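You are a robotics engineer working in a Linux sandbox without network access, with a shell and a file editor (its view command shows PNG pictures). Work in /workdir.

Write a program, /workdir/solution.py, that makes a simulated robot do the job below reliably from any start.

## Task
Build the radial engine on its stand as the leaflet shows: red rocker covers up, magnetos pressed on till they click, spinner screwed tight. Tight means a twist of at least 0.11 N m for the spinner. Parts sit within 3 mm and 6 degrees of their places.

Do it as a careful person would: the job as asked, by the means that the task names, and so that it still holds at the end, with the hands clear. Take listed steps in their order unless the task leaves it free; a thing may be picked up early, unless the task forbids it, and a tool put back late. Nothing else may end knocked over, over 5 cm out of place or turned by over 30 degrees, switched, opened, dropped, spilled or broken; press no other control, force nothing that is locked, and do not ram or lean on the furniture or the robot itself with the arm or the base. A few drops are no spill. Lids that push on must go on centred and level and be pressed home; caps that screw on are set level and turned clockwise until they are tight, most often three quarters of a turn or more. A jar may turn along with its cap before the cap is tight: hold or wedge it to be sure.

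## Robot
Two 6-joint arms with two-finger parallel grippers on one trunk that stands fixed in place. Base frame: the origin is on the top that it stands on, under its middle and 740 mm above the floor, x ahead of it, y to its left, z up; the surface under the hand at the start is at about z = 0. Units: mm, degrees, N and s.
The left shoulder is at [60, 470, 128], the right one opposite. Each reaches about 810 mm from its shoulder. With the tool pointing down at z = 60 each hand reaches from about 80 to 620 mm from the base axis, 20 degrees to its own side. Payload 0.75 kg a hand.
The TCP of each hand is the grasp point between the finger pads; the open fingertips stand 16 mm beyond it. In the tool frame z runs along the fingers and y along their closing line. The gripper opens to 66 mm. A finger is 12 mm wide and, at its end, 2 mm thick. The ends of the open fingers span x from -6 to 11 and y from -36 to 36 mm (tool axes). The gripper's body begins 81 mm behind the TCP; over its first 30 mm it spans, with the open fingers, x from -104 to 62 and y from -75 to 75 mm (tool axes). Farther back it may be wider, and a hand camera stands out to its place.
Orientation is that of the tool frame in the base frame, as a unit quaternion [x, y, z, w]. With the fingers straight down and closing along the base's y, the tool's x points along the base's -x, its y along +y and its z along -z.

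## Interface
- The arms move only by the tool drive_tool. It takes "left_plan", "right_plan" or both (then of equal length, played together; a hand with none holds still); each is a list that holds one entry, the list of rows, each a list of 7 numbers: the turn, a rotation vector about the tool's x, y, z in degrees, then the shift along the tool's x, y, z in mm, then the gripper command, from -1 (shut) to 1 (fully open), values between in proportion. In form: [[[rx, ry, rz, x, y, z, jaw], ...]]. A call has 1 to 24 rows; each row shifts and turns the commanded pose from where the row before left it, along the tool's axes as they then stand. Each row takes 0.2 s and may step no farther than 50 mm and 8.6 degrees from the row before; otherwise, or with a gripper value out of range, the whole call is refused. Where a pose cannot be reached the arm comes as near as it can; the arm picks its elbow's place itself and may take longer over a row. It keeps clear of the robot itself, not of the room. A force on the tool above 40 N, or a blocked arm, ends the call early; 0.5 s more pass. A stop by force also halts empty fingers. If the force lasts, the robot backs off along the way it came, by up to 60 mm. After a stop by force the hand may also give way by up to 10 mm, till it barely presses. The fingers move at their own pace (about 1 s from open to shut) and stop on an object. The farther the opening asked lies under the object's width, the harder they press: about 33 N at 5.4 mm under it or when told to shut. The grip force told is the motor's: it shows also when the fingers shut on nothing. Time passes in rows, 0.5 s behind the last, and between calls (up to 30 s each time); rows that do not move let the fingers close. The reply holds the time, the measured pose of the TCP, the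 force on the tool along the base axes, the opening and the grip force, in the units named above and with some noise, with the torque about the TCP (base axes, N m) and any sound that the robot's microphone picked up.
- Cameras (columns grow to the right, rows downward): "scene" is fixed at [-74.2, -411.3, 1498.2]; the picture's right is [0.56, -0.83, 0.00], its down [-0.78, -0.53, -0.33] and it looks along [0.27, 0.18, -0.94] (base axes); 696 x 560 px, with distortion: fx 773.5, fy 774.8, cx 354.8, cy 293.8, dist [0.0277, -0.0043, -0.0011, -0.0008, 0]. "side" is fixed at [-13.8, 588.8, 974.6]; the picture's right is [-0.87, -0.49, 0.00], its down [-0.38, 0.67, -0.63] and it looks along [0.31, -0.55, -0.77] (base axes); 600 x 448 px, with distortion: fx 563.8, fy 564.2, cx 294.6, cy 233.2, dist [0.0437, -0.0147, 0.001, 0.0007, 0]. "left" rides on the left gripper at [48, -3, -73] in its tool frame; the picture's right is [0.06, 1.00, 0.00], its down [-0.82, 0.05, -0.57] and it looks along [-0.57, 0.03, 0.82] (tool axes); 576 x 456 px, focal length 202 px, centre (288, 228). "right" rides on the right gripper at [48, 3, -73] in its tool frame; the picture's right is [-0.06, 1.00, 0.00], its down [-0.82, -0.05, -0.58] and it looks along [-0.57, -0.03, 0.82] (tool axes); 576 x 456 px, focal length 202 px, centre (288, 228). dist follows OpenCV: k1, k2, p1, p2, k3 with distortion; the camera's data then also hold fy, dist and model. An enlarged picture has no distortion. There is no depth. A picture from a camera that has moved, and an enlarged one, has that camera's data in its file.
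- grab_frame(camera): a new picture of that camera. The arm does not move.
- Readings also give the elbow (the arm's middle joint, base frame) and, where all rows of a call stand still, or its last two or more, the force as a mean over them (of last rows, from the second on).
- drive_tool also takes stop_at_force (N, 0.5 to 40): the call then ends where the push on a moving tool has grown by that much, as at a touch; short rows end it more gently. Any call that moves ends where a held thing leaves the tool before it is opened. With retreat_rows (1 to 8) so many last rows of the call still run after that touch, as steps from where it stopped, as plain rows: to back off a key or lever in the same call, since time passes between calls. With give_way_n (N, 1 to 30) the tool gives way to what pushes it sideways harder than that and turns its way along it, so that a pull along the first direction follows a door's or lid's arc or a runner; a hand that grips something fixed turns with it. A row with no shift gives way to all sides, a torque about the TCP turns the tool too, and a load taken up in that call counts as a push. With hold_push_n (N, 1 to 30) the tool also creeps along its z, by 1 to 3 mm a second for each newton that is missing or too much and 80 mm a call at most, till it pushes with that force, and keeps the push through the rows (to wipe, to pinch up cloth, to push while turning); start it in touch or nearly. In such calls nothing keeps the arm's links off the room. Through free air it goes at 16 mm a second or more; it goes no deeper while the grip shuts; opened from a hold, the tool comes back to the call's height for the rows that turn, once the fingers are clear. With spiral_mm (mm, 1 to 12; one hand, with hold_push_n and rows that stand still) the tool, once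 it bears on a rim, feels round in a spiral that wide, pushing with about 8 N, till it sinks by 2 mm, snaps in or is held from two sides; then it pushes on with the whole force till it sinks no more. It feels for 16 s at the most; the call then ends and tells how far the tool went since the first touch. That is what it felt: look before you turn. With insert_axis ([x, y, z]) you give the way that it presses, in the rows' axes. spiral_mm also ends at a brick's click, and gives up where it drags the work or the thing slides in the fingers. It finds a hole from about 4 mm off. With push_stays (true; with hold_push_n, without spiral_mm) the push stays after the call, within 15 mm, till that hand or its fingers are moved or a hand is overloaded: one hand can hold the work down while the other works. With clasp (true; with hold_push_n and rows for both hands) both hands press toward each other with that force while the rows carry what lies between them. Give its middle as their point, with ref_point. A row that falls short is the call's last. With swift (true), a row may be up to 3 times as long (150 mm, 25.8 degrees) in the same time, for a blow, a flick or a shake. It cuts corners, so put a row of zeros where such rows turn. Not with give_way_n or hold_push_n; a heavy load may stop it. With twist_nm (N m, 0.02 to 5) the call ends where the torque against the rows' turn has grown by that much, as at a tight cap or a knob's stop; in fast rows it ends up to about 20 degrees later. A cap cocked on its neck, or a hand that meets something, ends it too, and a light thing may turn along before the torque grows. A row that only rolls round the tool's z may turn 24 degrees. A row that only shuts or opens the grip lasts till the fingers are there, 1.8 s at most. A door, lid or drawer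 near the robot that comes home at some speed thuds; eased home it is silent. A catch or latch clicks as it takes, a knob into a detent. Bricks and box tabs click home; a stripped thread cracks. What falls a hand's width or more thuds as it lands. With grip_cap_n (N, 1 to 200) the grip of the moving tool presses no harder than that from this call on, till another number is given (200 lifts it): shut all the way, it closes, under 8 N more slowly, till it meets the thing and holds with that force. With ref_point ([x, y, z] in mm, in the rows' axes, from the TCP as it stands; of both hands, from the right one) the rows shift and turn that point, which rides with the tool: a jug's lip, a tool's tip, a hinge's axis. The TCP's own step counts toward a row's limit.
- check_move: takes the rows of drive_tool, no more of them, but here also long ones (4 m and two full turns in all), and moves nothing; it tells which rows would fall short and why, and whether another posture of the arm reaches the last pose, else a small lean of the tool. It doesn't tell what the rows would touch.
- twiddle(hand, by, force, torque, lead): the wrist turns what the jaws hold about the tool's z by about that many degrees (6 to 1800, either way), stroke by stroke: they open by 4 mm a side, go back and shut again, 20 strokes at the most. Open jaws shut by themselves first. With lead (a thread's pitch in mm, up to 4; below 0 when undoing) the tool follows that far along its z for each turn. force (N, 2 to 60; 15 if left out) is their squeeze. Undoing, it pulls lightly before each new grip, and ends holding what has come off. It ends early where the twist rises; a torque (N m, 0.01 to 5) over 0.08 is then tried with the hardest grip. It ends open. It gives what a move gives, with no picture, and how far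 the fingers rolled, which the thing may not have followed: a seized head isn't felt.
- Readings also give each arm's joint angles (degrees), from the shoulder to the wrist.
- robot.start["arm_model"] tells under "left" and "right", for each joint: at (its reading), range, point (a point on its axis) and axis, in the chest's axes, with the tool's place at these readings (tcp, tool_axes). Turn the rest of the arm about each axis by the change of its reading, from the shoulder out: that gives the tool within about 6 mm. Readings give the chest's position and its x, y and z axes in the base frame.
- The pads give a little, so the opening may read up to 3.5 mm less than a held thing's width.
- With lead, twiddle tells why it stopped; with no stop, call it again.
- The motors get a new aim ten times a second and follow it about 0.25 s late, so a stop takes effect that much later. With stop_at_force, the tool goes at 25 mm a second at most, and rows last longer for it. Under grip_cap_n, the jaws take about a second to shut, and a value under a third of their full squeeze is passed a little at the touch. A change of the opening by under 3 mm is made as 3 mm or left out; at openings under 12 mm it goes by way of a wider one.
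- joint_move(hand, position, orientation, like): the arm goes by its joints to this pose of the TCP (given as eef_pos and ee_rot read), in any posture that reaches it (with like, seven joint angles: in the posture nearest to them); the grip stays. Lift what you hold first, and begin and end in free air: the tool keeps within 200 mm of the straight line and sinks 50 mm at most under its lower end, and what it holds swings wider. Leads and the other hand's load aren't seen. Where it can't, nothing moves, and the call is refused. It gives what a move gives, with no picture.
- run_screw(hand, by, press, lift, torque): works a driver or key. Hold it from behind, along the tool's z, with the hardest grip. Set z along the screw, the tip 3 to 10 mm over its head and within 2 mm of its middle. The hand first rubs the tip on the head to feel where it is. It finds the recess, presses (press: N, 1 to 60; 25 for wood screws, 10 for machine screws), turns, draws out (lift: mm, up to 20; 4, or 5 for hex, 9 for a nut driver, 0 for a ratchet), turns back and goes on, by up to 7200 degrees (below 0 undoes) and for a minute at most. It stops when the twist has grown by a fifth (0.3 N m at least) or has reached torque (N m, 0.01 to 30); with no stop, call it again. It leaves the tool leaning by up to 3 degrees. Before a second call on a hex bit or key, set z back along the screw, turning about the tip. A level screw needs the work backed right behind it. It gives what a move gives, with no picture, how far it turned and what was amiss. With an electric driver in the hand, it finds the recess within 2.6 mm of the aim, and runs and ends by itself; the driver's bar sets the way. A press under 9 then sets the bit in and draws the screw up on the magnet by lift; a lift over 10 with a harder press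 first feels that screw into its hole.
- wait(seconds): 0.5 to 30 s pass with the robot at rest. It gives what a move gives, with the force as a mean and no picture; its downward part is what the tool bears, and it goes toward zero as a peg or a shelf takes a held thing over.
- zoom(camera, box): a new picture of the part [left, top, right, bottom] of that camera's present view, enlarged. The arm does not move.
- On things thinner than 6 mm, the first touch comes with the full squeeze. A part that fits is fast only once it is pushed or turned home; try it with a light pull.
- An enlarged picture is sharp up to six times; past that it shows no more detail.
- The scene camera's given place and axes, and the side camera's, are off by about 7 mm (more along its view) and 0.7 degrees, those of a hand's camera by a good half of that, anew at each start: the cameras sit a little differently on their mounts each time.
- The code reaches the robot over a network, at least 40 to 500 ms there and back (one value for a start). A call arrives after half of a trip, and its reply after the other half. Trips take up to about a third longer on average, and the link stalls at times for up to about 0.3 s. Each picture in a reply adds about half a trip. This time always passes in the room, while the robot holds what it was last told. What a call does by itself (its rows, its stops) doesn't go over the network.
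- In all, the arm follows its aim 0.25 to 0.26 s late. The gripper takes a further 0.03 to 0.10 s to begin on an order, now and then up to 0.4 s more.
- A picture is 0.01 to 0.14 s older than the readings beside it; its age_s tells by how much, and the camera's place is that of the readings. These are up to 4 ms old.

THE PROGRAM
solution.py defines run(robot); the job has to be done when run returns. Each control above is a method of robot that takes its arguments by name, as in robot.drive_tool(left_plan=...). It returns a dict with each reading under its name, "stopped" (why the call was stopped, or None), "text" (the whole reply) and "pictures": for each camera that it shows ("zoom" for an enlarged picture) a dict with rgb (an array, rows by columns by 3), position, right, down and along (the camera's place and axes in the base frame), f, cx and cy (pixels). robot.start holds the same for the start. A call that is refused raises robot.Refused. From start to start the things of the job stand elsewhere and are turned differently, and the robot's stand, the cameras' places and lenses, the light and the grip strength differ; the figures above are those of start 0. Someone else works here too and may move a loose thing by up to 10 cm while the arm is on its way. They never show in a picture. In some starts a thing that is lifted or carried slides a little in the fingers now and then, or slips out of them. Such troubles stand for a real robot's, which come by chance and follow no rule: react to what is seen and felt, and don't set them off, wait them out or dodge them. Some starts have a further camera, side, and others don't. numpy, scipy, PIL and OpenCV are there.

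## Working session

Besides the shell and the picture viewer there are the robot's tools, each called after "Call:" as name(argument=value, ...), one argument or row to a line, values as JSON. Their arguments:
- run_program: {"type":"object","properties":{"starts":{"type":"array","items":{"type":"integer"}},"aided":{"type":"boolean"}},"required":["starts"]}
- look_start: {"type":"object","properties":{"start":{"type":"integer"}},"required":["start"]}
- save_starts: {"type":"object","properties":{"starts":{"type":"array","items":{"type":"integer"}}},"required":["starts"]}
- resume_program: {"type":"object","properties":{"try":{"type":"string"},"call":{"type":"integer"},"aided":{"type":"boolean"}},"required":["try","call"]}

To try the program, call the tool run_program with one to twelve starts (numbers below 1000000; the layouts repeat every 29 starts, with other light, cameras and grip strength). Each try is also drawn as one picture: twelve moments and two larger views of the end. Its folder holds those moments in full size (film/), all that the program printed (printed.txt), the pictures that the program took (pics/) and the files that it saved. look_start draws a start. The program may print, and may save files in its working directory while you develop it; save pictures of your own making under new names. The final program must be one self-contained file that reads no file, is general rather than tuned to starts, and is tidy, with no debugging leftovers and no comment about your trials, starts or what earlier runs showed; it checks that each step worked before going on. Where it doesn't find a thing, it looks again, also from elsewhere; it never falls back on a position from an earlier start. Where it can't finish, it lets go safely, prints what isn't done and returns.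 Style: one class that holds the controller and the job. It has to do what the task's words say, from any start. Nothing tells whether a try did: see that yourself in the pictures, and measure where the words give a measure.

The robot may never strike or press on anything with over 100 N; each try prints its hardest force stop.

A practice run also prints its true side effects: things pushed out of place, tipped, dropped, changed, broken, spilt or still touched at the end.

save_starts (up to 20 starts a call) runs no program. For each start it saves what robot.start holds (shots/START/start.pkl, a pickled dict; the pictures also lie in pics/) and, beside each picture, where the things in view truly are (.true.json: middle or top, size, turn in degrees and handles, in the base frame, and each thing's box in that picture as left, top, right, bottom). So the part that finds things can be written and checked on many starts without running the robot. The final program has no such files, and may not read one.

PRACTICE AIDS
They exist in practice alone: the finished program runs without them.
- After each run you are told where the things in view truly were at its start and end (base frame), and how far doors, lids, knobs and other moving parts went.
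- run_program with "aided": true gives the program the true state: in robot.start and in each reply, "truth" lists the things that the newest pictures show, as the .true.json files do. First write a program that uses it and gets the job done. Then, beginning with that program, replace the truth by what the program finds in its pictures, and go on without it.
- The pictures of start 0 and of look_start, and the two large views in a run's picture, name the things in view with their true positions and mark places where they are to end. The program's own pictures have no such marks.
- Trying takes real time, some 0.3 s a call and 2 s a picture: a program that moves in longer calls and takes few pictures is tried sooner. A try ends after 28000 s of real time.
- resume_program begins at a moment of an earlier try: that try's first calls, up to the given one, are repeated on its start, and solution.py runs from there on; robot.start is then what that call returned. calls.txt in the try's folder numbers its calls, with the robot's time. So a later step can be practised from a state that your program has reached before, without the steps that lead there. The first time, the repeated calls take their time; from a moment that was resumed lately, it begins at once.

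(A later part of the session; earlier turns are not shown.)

```bash
cd /workdir; ls; wc -l src/*.py harness.py; cat mk.sh log.sh; cat solution.py
```

```text
__pycache__
ba.py
cs.py
dev.py
engine.py
fits
ft.py
geo.py
harness.py
log.sh
mk.sh
models.py
mont.py
mv.py
off.py
pics
pl.py
plot.py
runs
sf.py
shots
showlog.py
solution.py
src
start0
stats.py
t1.py
t2.py
t3.py
t4.py
t5.py
t6.py
t7.py
v
views.py
   72 src/a_geometry.py
  165 src/b_shapes.py
  188 src/c_vision.py
   66 src/c_w_finder.py
   84 src/d_kinds.py
  341 src/e_core.py
  160 src/f_plan.py
  214 src/g_job.py
  116 harness.py
 1406 total
#!/bin/bash
cd /workdir; cat src/[a-z]_*.py > engine.py
#!/bin/bash
# log.sh RUN [pattern-from] : printed text without the fits
f=$(ls -d /workdir/runs/$1*/printed.txt | head -1)
sed -n "/${2:-.}/,\$p" $f | grep -v '^  \[' | cut -c1-${W:-200}
import sys; sys.path.insert(0,'/workdir')
from harness import *
def over(x,y,h,yaw=0,tilt=-6): return shift(x,y,h)@turn('z',yaw)@turn('y',-tilt)@DOWN@shift(-48,0,73)
def run(robot):
    b=Logged(Counted(robot));b.from_truth();R=b.right;L=b.left;out=dict(truth=[(p.kind,b.pose(p)) for p in b.parts],views=[])
    def shoot(arm,name):
        pics=[dict(robot.zoom(camera=arm.name,box=box)['pictures']['zoom']) for box in ([0,0,288,228],[288,0,576,228])]
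        out['views'].append(dict(name=name,pics=pics,cam=b.camera_pose(arm),joints=arm.joints))
    b.calibrate_camera(R)
    for a in L,R:
        p=b.tool_pose(a);b.go(a,shift(z=max(0,250-p[2,3]))@p)
    b.go(L,shift(290,420,260)@DOWN)
    b.go(R,over(320,-250,450));shoot(R,'mid');q=R.joints
    for yaw,tilt,h in ((0,0,45),(70,0,30)):
        g=shift(*b.pose(b.stand)[:2,3],150+h)@turn('z',yaw)@turn('y',-tilt)@DOWN
        b.go(R,g);b.go(R,g);b.look(R,[b.stand],12)
    b.go(R,over(320,-430,450));shoot(R,'right')
    now=R.joints;R.joints=q;out['views'][0]['cam0']=out['views'][0]['cam'];out['views'][0]['cam']=b.camera_pose(R);R.joints=now
    pickle.dump(out,open('views.pkl','wb'))
```

```bash
cd /workdir; cat src/a_geometry.py src/b_shapes.py src/c_vision.py
```

```text
"""Builds the model radial engine on its stand, in the order of its leaflet.

The parts are found by their colours, then measured by fitting the edges of their shapes to pictures
of the hand cameras. One Kalman filter holds the places of all parts together with the errors of the
arms and of their cameras, so that every picture also calibrates the arm that took it.
Poses are 4 x 4 matrices in mm; angles are in degrees, except in six-number twists (radians).
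"""
import functools
from types import SimpleNamespace as Record

import cv2
import numpy as np
from scipy.ndimage import median_filter
from scipy.spatial import ConvexHull, KDTree
from scipy.spatial.transform import Rotation


# ---------------------------------------------------------------- poses

def frame(axes, origin=(0, 0, 0)):
    pose = np.eye(4)
    pose[:3, :3], pose[:3, 3] = axes, origin
    return pose


def shift(x=0.0, y=0.0, z=0.0):
    return frame(np.eye(3), (x, y, z))


def twist(six):
    return frame(cv2.Rodrigues(np.array(six[3:], float))[0], six[:3])


def untwist(pose):
    return np.r_[pose[:3, 3], Rotation.from_matrix(pose[:3, :3]).as_rotvec()]


def turn(axis, degrees):
    six = np.zeros(6)
    six[3 + "xyz".index(axis)] = np.radians(degrees)
    return twist(six)


def inverse(pose):
    return frame(pose[:3, :3].T, -pose[:3, :3].T @ pose[:3, 3])


def moved(pose, points):
    return np.asarray(points, float) @ pose[:3, :3].T + pose[:3, 3]


def heading(pose):
    return np.degrees(np.arctan2(pose[1, 0], pose[0, 0]))


def lean(pose):
    return np.degrees(np.arccos(np.clip(pose[2, 2], -1, 1)))


def wrapped(degrees, period=360.0):
    return (degrees + period / 2) % period - period / 2


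def squared_up(axes):
    u, _, v = np.linalg.svd(np.array(axes, float).T)
    return u @ v


def spread(across, along, tilt, spin):
    """Covariance of a twist from standard deviations in mm and degrees."""
    return np.diag(np.r_[across, across, along, np.radians([tilt, tilt, spin])] ** 2)


# ---------------------------------------------------------------- shapes
# A shape is a list of convex solids, each (corners, tone). Solids of different tone show an edge
# where they meet. PLAIN solids hide what lies behind them, but their own edges are not used.

PLAIN, BORE = -1, 9
SEVENTH = 360 / 7
NOTCHES = [90 + k * SEVENTH for k in range(7)]
DOWELS = [-90 - SEVENTH, -90 + SEVENTH]
PINS = [90, 210, 330]
DOWEL_RADIUS, PIN_RADIUS = 39.0, 17.8
SHAFT_TOP, DOWEL_TOP, WALL_TOP, MAT_TOP = 150.0, 93.0, 70.0, 8.0


def lathe(profile, x=0.0, sides=32):
    angles = np.arange(sides) * 2 * np.pi / sides
    return np.array([[x + r * np.cos(a), r * np.sin(a), z] for r, z in profile for a in angles])


def block(xs, ys, zs):
    return np.array([[x, y, z] for x in xs for y in ys for z in zs], float)


def bevelled(xs, ys, zs, bevel):
    spans = np.array([xs, ys, zs], float)
    return np.vstack([block(*(spans + np.outer(1 - kept, [bevel, -bevel]))) for kept in np.eye(3)])


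def spun(corners, degrees):
    return moved(turn("z", degrees), corners)


def bore(radius, top, x=0.0):
    return lathe([(radius, top - 0.5), (radius, top + 0.02)], x)


def toothed(root, tip, teeth, height):
    tooth = np.vstack([block([root - 0.2], [-1.05, 1.05], [0, height]), block([tip], [-0.42, 0.42], [0, height])])
    return [(lathe([(root, 0), (root, height)]), 0)] + [(spun(tooth, k * 360 / teeth), 0) for k in range(teeth)]


def stand_solids():
    half = np.tan(np.pi / 7)
    solids = [(lathe([(62, 0), (62, 12.2), (58, 16.2)], sides=64), 0), (lathe([(24, 16.2), (24, 40.6)]), PLAIN),
              (np.vstack([spun(block([38], [38 * half], [40.6, 46]), a) for a in NOTCHES]), 1),
              (lathe([(4.97, 46), (4.97, 136)]), 2), (lathe([(4.9, 136), (4.9, 148)]), PLAIN),
              (lathe([(4.1, 148), (4.1, SHAFT_TOP)]), 3)]
    for a in NOTCHES:
        sill = [[x, side * x * half, z] for x in (33, 38) for side in (-1, 1) for z in (46, 54)]
        solids.append((spun(sill, a), 1))
        for side in (-1, 1):
            cheek = [[x, side * y, z] for x in (33, 38)
                     for y, z in ((8.25, 54), (x * half, 54), (x * half, WALL_TOP), (9.75, WALL_TOP), (8.25, 68.3))]
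            solids.append((spun(cheek, a), 1))
    for a in DOWELS:
        solids.append((spun(lathe([(2.55, WALL_TOP), (2.55, 90.6), (1.2, DOWEL_TOP)], DOWEL_RADIUS, 16), a), 3))
    for a in (45, 135, 225, 315):
        solids.append((spun(block([22, 77.8], [-4.6, 4.6], [25.6, 34.2]), a), 0))
        for back, face, brow in ((54, 58.3, 56.3), (77.8, 73.6, 75.6)):
            lug = [[x, y, z] for y in (-4.6, 4.6)
                   for x, z in ((back, 34.2), (face, 34.2), (face, 41.1), (brow, 43.9), (back, 43.9))]
            solids.append((spun(lug, a), 0))
    return solids


def ring_solids():
    section = lathe([(7, 0)], 66, 16)[:, [0, 2, 1]] + [0, 0, 7]
    return [(np.vstack([spun(section, a), spun(section, a + 7.5)]), 0) for a in np.arange(0, 360, 7.5)]


def drum_solids():
    return [(lathe([(22, 0.9), (22, 7), (20, 9)], sides=48), 0), (lathe([(11, 9), (11, 22), (10, 23)]), 0),
            (bore(5.35, 23), BORE)]


def cylinder_solids():
    """Its x runs from the foot to the head along the barrel, and is the radius on the engine less 58 mm."""
    def barrel(profile):
        return lathe(profile, sides=24)[:, [2, 0, 1]]

    solids = [(block([29.9, 32.8], [-10.9, 10.9], [-7.8, 7.7]), 0), (block([32.8, 38.4], [-7.9, 7.9], [-7.8, 7.7]), 0),
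              (bevelled([38.4, 41.4], [-12.45, 12.45], [-12, 12], 0.8), 0),
              (barrel([(13.5, 41.4), (13.5, 65.6)]), PLAIN), (barrel([(14, 65.6), (14, 78), (7, 84.4)]), PLAIN)]
    rocker = bevelled([72.8, 88.8], [3, 12], [5.9, 16.9], 2)
    rod = np.vstack([barrel([(1.3, 41.4)]) + [0, 4.3, 13.3], barrel([(1.3, 73)]) + [0, 7.6, 14.5]])
    for side in (-1, 1):
        solids += [(rocker * [1, side, 1], 1), (rod * [1, side, 1], PLAIN)]
    return [(corners + [-58, 0, 14], tone) for corners, tone in solids]


def cover_solids():
    corners = [spun(block([41.45], [0], [0, 8.2]), -90 + k * SEVENTH) for k in (0, 2, 3, 4, 5)]
    plate = np.vstack(corners + [spun(block([34.1], [-10.9, 10.9], [0, 8.2]), a) for a in DOWELS])
    ear = np.vstack([lathe([(9.05, 8.2), (9.05, 12)], DOWEL_RADIUS, 12), block([22], [-9.05, 9.05], [8.2, 12])])
    solids = [(plate, 0), (lathe([(29, 8.2), (29, 18.3), (28.5, 19.2)], sides=48), 0), (bore(5.3, 19.2), BORE)]
    for a in PINS:
        solids.append((spun(lathe([(2.58, 19.2), (2.58, 28.7), (1.2, 31)], PIN_RADIUS, 16), a), 1))
    for a in DOWELS:
        solids += [(spun(ear, a), 0), (spun(bore(2.72, 12, DOWEL_RADIUS), a), BORE)]
    return solids + [(spun(lathe([(1.77, 8.2), (1.77, 10)], 34, 6), a), 1) for a in NOTCHES]


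def magneto_solids():
    return [(lathe([(8, 0), (8, 16)]), 0), (lathe([(7, 16), (7, 20)]), PLAIN), (lathe([(8, 20), (8, 30), (5, 33)]), 0)]


def planet_solids():
    return toothed(7.0, 8.05, 16, 12) + [(bore(2.7, 12), BORE)]


def sun_solids():
    return toothed(8.5, 9.52, 19, 12) + [(lathe([(8.03, 12), (8.03, 22)]), 0), (bore(5.3, 22), BORE)]


def nose_solids():
    return [(lathe([(29, 0), (29, 12), (26.55, 18.2), (16, 32)], sides=48), 0), (bore(5.32, 32), BORE)]


def propeller_solids():
    blade = np.vstack([block([14], [-5, 5], [3, 13]), block([55], [-12, 12], [2, 14]), block([110], [-3, 3], [6, 10])])
    return [(lathe([(15, 1), (15, 15), (14, 16)]), 0), (bore(5.35, 16), BORE), (blade, PLAIN), (spun(blade, 180), PLAIN)]


def spinner_solids():
    return [(lathe([(15, 1.5), (15, 12.7), (14.45, 17), (13.2, 22), (10.35, 27), (6.3, 31), (2.5, 33.4), (0.2, 34)]), 0)]


def finger_solids(side):
    """One finger in the tool's axes, with its tip's inner face at y = 0."""
    def bar(outline):
        return np.array([[x, side * y, z] for x, z in outline for y in ((16 - z) * 0.103, 2.3 + (16 - z) * 0.398)])

    base = np.vstack([bar([(-18.9, -32), (18.5, -32)]), block([-20, 30], [5 * side, 30 * side], [-44, -58])])
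    return [(bar([(-1.05, 16), (8.8, 16), (12.5, -2.3), (-7.85, -2.3)]), 0),
            (bar([(2.7, -2.3), (12.5, -2.3), (18.5, -32), (8.5, -32)]), 0),
            (bar([(2.7, -2.3), (-7.85, -2.3), (-18.9, -32), (-10.6, -32)]), 0), (base, PLAIN)]


def make_shape(solids, pitch=0.5):
    """The faces of each solid, and points along its edges with the normals of the two faces that meet there."""
    faces, edges, cloud = [], [], []
    for index, (corners, tone) in enumerate(solids):
        hull = ConvexHull(corners)
        faces.append(hull.equations[np.unique(hull.equations.round(4), axis=0, return_index=True)[1]])
        cloud.append(np.linspace(corners[hull.simplices], corners[hull.simplices[:, [1, 2, 0]]], 30).reshape(-1, 3))
        for face, (corner, neighbours) in enumerate(zip(hull.simplices, hull.neighbors)):
            for k, other in enumerate(neighbours):
                first, second = hull.equations[face, :3], hull.equations[other, :3]
                if tone != PLAIN and other > face and first @ second < 0.99995:
                    edges.append(np.r_[corners[corner[k - 1]], corners[corner[k - 2]], first, second, index])
    edges = np.array(edges)
    lengths = np.linalg.norm(edges[:, 3:6] - edges[:, :3], axis=1)
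    counts = np.maximum(1, np.round(lengths / pitch)).astype(int)
    share = np.concatenate([(np.arange(n) + 0.5) / n for n in counts])[:, None]
    edges, lengths = np.repeat(edges, counts, axis=0), np.repeat(lengths, counts)[:, None]
    centres = np.array([(corners.min(0) + corners.max(0)) / 2 for corners, _ in solids])
    points = edges[:, :3] * (1 - share) + edges[:, 3:6] * share
    cloud = np.vstack(cloud)
    cloud = cloud[np.unique(np.round(cloud / 3) @ [1, 1e3, 1e6], return_index=True)[1]]
    return Record(solids=solids, faces=faces, cloud=cloud, centres=centres, corners=np.vstack([corners for corners, _ in solids]),
                  radii=np.array([np.linalg.norm(s[0] - c, axis=1).max() for s, c in zip(solids, centres)]),
                  points=points, ways=(edges[:, 3:6] - edges[:, :3]) / lengths, first=edges[:, 6:9],
                  second=edges[:, 9:12], owner=edges[:, 12].astype(int), middle=(points.min(0) + points.max(0)) / 2,
                  sharp=(edges[:, 6:9] * edges[:, 9:12]).sum(1) < np.cos(np.radians(28)))


# ---------------------------------------------------------------- fitting a shape to a picture
# "bodies" is a list of (shape, pose in the camera's axes).

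def project(picture, points):
    return points[..., :2] / points[..., 2:] * picture["f"] + [picture["cx"] - 0.5, picture["cy"] - 0.5]


def rays_through(picture, pixels):
    rays = np.c_[(pixels - [picture["cx"] - 0.5, picture["cy"] - 0.5]) / picture["f"], np.ones(len(pixels))]
    return rays / np.linalg.norm(rays, axis=1)[:, None]


def cast(bodies, rays):
    """What each ray meets first: its distance, the normal and tone there, and the indices of body and solid."""
    hit = Record(far=np.full(len(rays), 1e6), normal=np.zeros((len(rays), 3)), label=np.full((len(rays), 3), -9))
    for body, (shape, pose) in enumerate(bodies):
        eye, local = inverse(pose)[:3, 3], rays @ pose[:3, :3]
        towards = shape.centres - eye
        reach = towards @ local.T
        near = ((towards ** 2).sum(1) - shape.radii ** 2)[:, None] < reach * np.abs(reach)
        near[(towards ** 2).sum(1) < shape.radii ** 2] = True
        for solid in np.nonzero(near.any(1))[0]:
            which, faces = np.nonzero(near[solid])[0], shape.faces[solid]
            slope = local[which] @ faces[:, :3].T + 1e-12
            crossing = -(faces[:, :3] @ eye + faces[:, 3]) / slope
            entries = np.where(slope < 0, crossing, -1e9)
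            entry, leave = entries.max(1), np.where(slope > 0, crossing, 1e9).min(1)
            met = (entry < leave) & (entry > 0) & (entry < hit.far[which])
            hit.far[which[met]] = entry[met]
            hit.normal[which[met]] = faces[entries[met].argmax(1), :3] @ pose[:3, :3].T
            hit.label[which[met]] = shape.solids[solid][1], body, solid
    return hit


def projected_edges(picture, shape, pose, which):
    """Pixels and unit normals of some edge points, and how far a unit step along each edge goes in the picture."""
    points = moved(pose, shape.points[which])
    pixels = project(picture, points)
    along = (project(picture, points + 0.01 * shape.ways[which] @ pose[:3, :3].T) - pixels) * 100
    size = np.linalg.norm(along, axis=1) + 1e-9
    return pixels, along[:, ::-1] * [-1, 1] / size[:, None], size * points[:, 2] / picture["f"]


def visible_edges(picture, bodies, pitch=4):
    """Indices of the first body's edge points that should show as edges, about one in each pitch of pixels."""
    shape, pose = bodies[0]
    view = inverse(pose)[:3, 3] - shape.points
    first, second = (view * shape.first).sum(1) > 0, (view * shape.second).sum(1) > 0
    which = np.nonzero(((first != second) | (shape.sharp & first)) & (moved(pose, shape.points)[:, 2] > 20))[0]
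    pixels, normals, size = projected_edges(picture, shape, pose, which)
    inside = (pixels > 4).all(1) & (pixels < np.array(picture["rgb"].shape[1::-1]) - 5).all(1) & (size > 0.2)
    which, pixels, normals = which[inside], pixels[inside], normals[inside]
    hit = cast(bodies, rays_through(picture, np.vstack([pixels + 1.2 * normals, pixels - 1.2 * normals])))
    far, normal, label = (a.reshape(2, len(which), *a.shape[1:]) for a in (hit.far, hit.normal, hit.label))
    distance = np.linalg.norm(view[which], axis=1)
    slack = 0.5 + 7 * distance / picture["f"]
    differ = (label[0, :, 0] != label[1, :, 0]) | ((normal[0] * normal[1]).sum(1) < 0.9) | (np.ptp(far, axis=0) > 3 * slack)
    own = (label[..., 1] == 0) & (label[..., 2] == shape.owner[which])
    shows = differ & own.any(0) & (own | (far > distance - slack)).all(0)
    cells = np.c_[pixels // pitch, np.round(np.arctan2(normals[:, 1], normals[:, 0]) % np.pi / 0.8)]
    return which[shows][np.unique(cells[shows], axis=0, return_index=True)[1]]


def edge_maps(picture):
    """The smoothed logarithm of a picture, its grain, and at half size a map of edges for each of 8 directions."""
    if "edges" not in picture:
        image = cv2.GaussianBlur(np.log(picture["rgb"].astype(np.float32) + 25), (0, 0), 1.0)
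        small = cv2.resize(image, None, fx=0.5, fy=0.5, interpolation=cv2.INTER_AREA)
        gx, gy = cv2.Sobel(small, cv2.CV_32F, 1, 0) / 16, cv2.Sobel(small, cv2.CV_32F, 0, 1) / 16
        grain = max(0.006, 3 * float(np.median(np.sqrt((gx * gx + gy * gy).sum(2)))))
        power = np.array([np.linalg.norm(gx * np.cos(a) + gy * np.sin(a), axis=2) for a in np.arange(8) * np.pi / 8])
        crosswise = np.roll(power, 4, axis=0)
        directed = ((power - crosswise) / (power + crosswise + 2 * grain)).astype(np.float32)
        picture["edges"] = Record(image=image, grain=grain, directed=directed)
    return picture["edges"]


def edge_candidates(picture, pixels, normals, reach):
    """Offsets and weights of the four strongest edges along each normal."""
    maps, steps = edge_maps(picture), np.arange(-reach - 2, reach + 3)
    lines, profile = pixels[:, None] + steps[None, :, None] * normals[:, None], 0
    for aside in range(-2, 3):
        at = (lines + aside * (normals[:, ::-1] * [1, -1])[:, None]).astype(np.float32)
        profile = profile + cv2.remap(maps.image, at[..., 0], at[..., 1], cv2.INTER_LINEAR, borderMode=cv2.BORDER_REPLICATE)
    slope = np.linalg.norm(profile[:, 2:] - profile[:, :-2], axis=2) / 10
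    peaks = np.where((slope[:, 1:-1] >= slope[:, :-2]) & (slope[:, 1:-1] > slope[:, 2:]), slope[:, 1:-1], 0)
    best, rows = np.argsort(-peaks, axis=1)[:, :4], np.arange(len(pixels))[:, None]
    before, top, after = slope[rows, best], slope[rows, best + 1], slope[rows, best + 2]
    offsets = best - reach + np.clip((before - after) / (2 * (before - 2 * top + after) - 1e-9), -0.5, 0.5)
    strength = peaks[rows, best]
    return offsets, strength ** 2 / (strength ** 2 + (1.5 * maps.grain) ** 2) * np.sqrt(np.minimum(strength, 0.1) / 0.03)


def pixel_gains(picture, shape, pose, which, directions):
    """How far edge points move along these directions of the picture for each component of the body's twist."""
    points = moved(pose, shape.points[which])
    gains = np.c_[directions, -(directions * points[:, :2]).sum(1) / points[:, 2]] * picture["f"] / points[:, 2:]
    gains = gains @ pose[:3, :3]
    return np.c_[gains, np.cross(shape.points[which], gains)]


def direction_bins(normals):
    return np.round(np.arctan2(normals[:, 1], normals[:, 0]) * 8 / np.pi).astype(int) % 8


def match_score(picture, shape, pose, which):
    pixels, normals, _ = projected_edges(picture, shape, pose, which)
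    directed = edge_maps(picture).directed
    x, y = np.round((pixels - 0.5) / 2).astype(int).clip(0, np.array(directed.shape[:0:-1]) - 1).T
    return float(directed[direction_bins(normals), y, x].mean())


def coarse_guesses(picture, shape, pose, which, prior, count=3):
    """Twists worth refining: poses drawn from the prior, each slid over the picture to where it matches best."""
    rng = np.random.default_rng(0)
    which = rng.permutation(which)[:160]
    gains = np.vstack([pixel_gains(picture, shape, pose, which, np.tile(way, (len(which), 1))) for way in np.eye(2)])
    centre_gain = gains.reshape(2, -1, 6).mean(1)
    centre_spread = centre_gain @ prior @ centre_gain.T + np.eye(2)
    reach = int(np.clip(1.6 * np.sqrt(centre_spread.diagonal().max()), 3, 90))
    pad = 2 * reach + 2
    directed = np.pad([cv2.GaussianBlur(m, (0, 0), 1.0) for m in edge_maps(picture).directed], ((0, 0), (pad, pad), (pad, pad)))
    slides = 2.0 * np.stack(np.meshgrid(*[np.arange(-reach, reach + 1)] * 2), -1)
    slide_cost = 0.004 * ((slides @ np.linalg.inv(centre_spread)) * slides).sum(2)
    recentre = prior @ centre_gain.T @ np.linalg.inv(centre_spread)
    root, weight = np.linalg.cholesky(prior), np.linalg.inv(prior)
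    found, around = [], np.zeros(6)
    for scale, draws in ((0.0, 1), (1.2, 70), (0.6, 35), (0.3, 25)):
        for _ in range(draws):
            step = scale * root @ rng.standard_normal(6)
            guess = around + step - recentre @ centre_gain @ step
            pixels, normals, _ = projected_edges(picture, shape, pose @ twist(guess), which)
            corner = np.round((pixels - centre_gain @ guess - 0.5) / 2).astype(int) + pad - reach
            corner = corner.clip(0, np.array(directed.shape[:0:-1]) - 2 * reach - 1)
            total = sum(directed[k, y:y + 2 * reach + 1, x:x + 2 * reach + 1] for k, (x, y) in zip(direction_bins(normals), corner))
            total = total / len(which) - slide_cost
            best = np.unravel_index(total.argmax(), total.shape)
            guess = guess + recentre @ (slides[best] - centre_gain @ guess)
            found.append((total[best] + slide_cost[best] - 0.004 * guess @ weight @ guess, guess))
        found.sort(key=lambda entry: -entry[0])
        around = found[0][1]
    guesses = []
    for _, guess in found:
        if len(guesses) < count and all(np.std(gains @ (guess - other)) > 3 or np.abs(centre_gain @ (guess - other)).max() > 6
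                                        for other in guesses):
            guesses.append(guess)
    return guesses


def refine(picture, shape, pose, which, prior, guess, widths):
    """Draws the edges onto the picture's. Returns the twist, and what the picture alone would add to it, how surely."""
    weight = np.linalg.inv(prior)
    for width in widths:
        now = pose @ twist(guess)
        pixels, normals, _ = projected_edges(picture, shape, now, which)
        offsets, strengths = edge_candidates(picture, pixels, normals, int(2.5 * width + 3))
        gains, step = pixel_gains(picture, shape, now, which, normals), np.zeros(6)
        for _ in range(5):
            votes = strengths * np.exp(-0.5 * ((offsets - (gains @ step)[:, None]) / width) ** 2)
            total = votes.sum(1)
            trust = total / (total + 0.15) / width ** 2 / max(3, len(which) / 150)
            information = gains.T @ (gains * trust[:, None])
            pull = gains.T @ (trust * (votes * offsets).sum(1) / (total + 1e-12))
            step = np.linalg.solve(information + weight, pull - weight @ guess)
        guess = untwist(twist(guess) @ twist(step))
    doubt = np.linalg.inv(information + 1e-4 * weight)
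    return Record(twist=guess, rest=doubt @ (pull - information @ step), doubt=doubt)


def fit_shape(picture, bodies, prior):
    """Fits the first body, whose twist has the covariance prior. None if too little of it is in view."""
    (shape, pose), best = bodies[0], None
    which = visible_edges(picture, bodies)
    if len(which) < 25:
        return None
    for guess in coarse_guesses(picture, shape, pose, which, prior):
        fit = refine(picture, shape, pose, which, prior, guess, (4, 3, 2))
        fit.merit = match_score(picture, shape, pose @ twist(fit.twist), which) - 0.004 * fit.twist @ np.linalg.solve(prior, fit.twist)
        if best is None or fit.merit > best.merit:
            best = fit
    which = visible_edges(picture, [(shape, pose @ twist(best.twist))] + bodies[1:])
    if len(which) < 25:
        return None
    fit = refine(picture, shape, pose, which, prior, best.twist, (2, 1.5, 1, 1))
    fit.score, fit.count = match_score(picture, shape, pose @ twist(fit.twist), which), len(which)
    return fit
```

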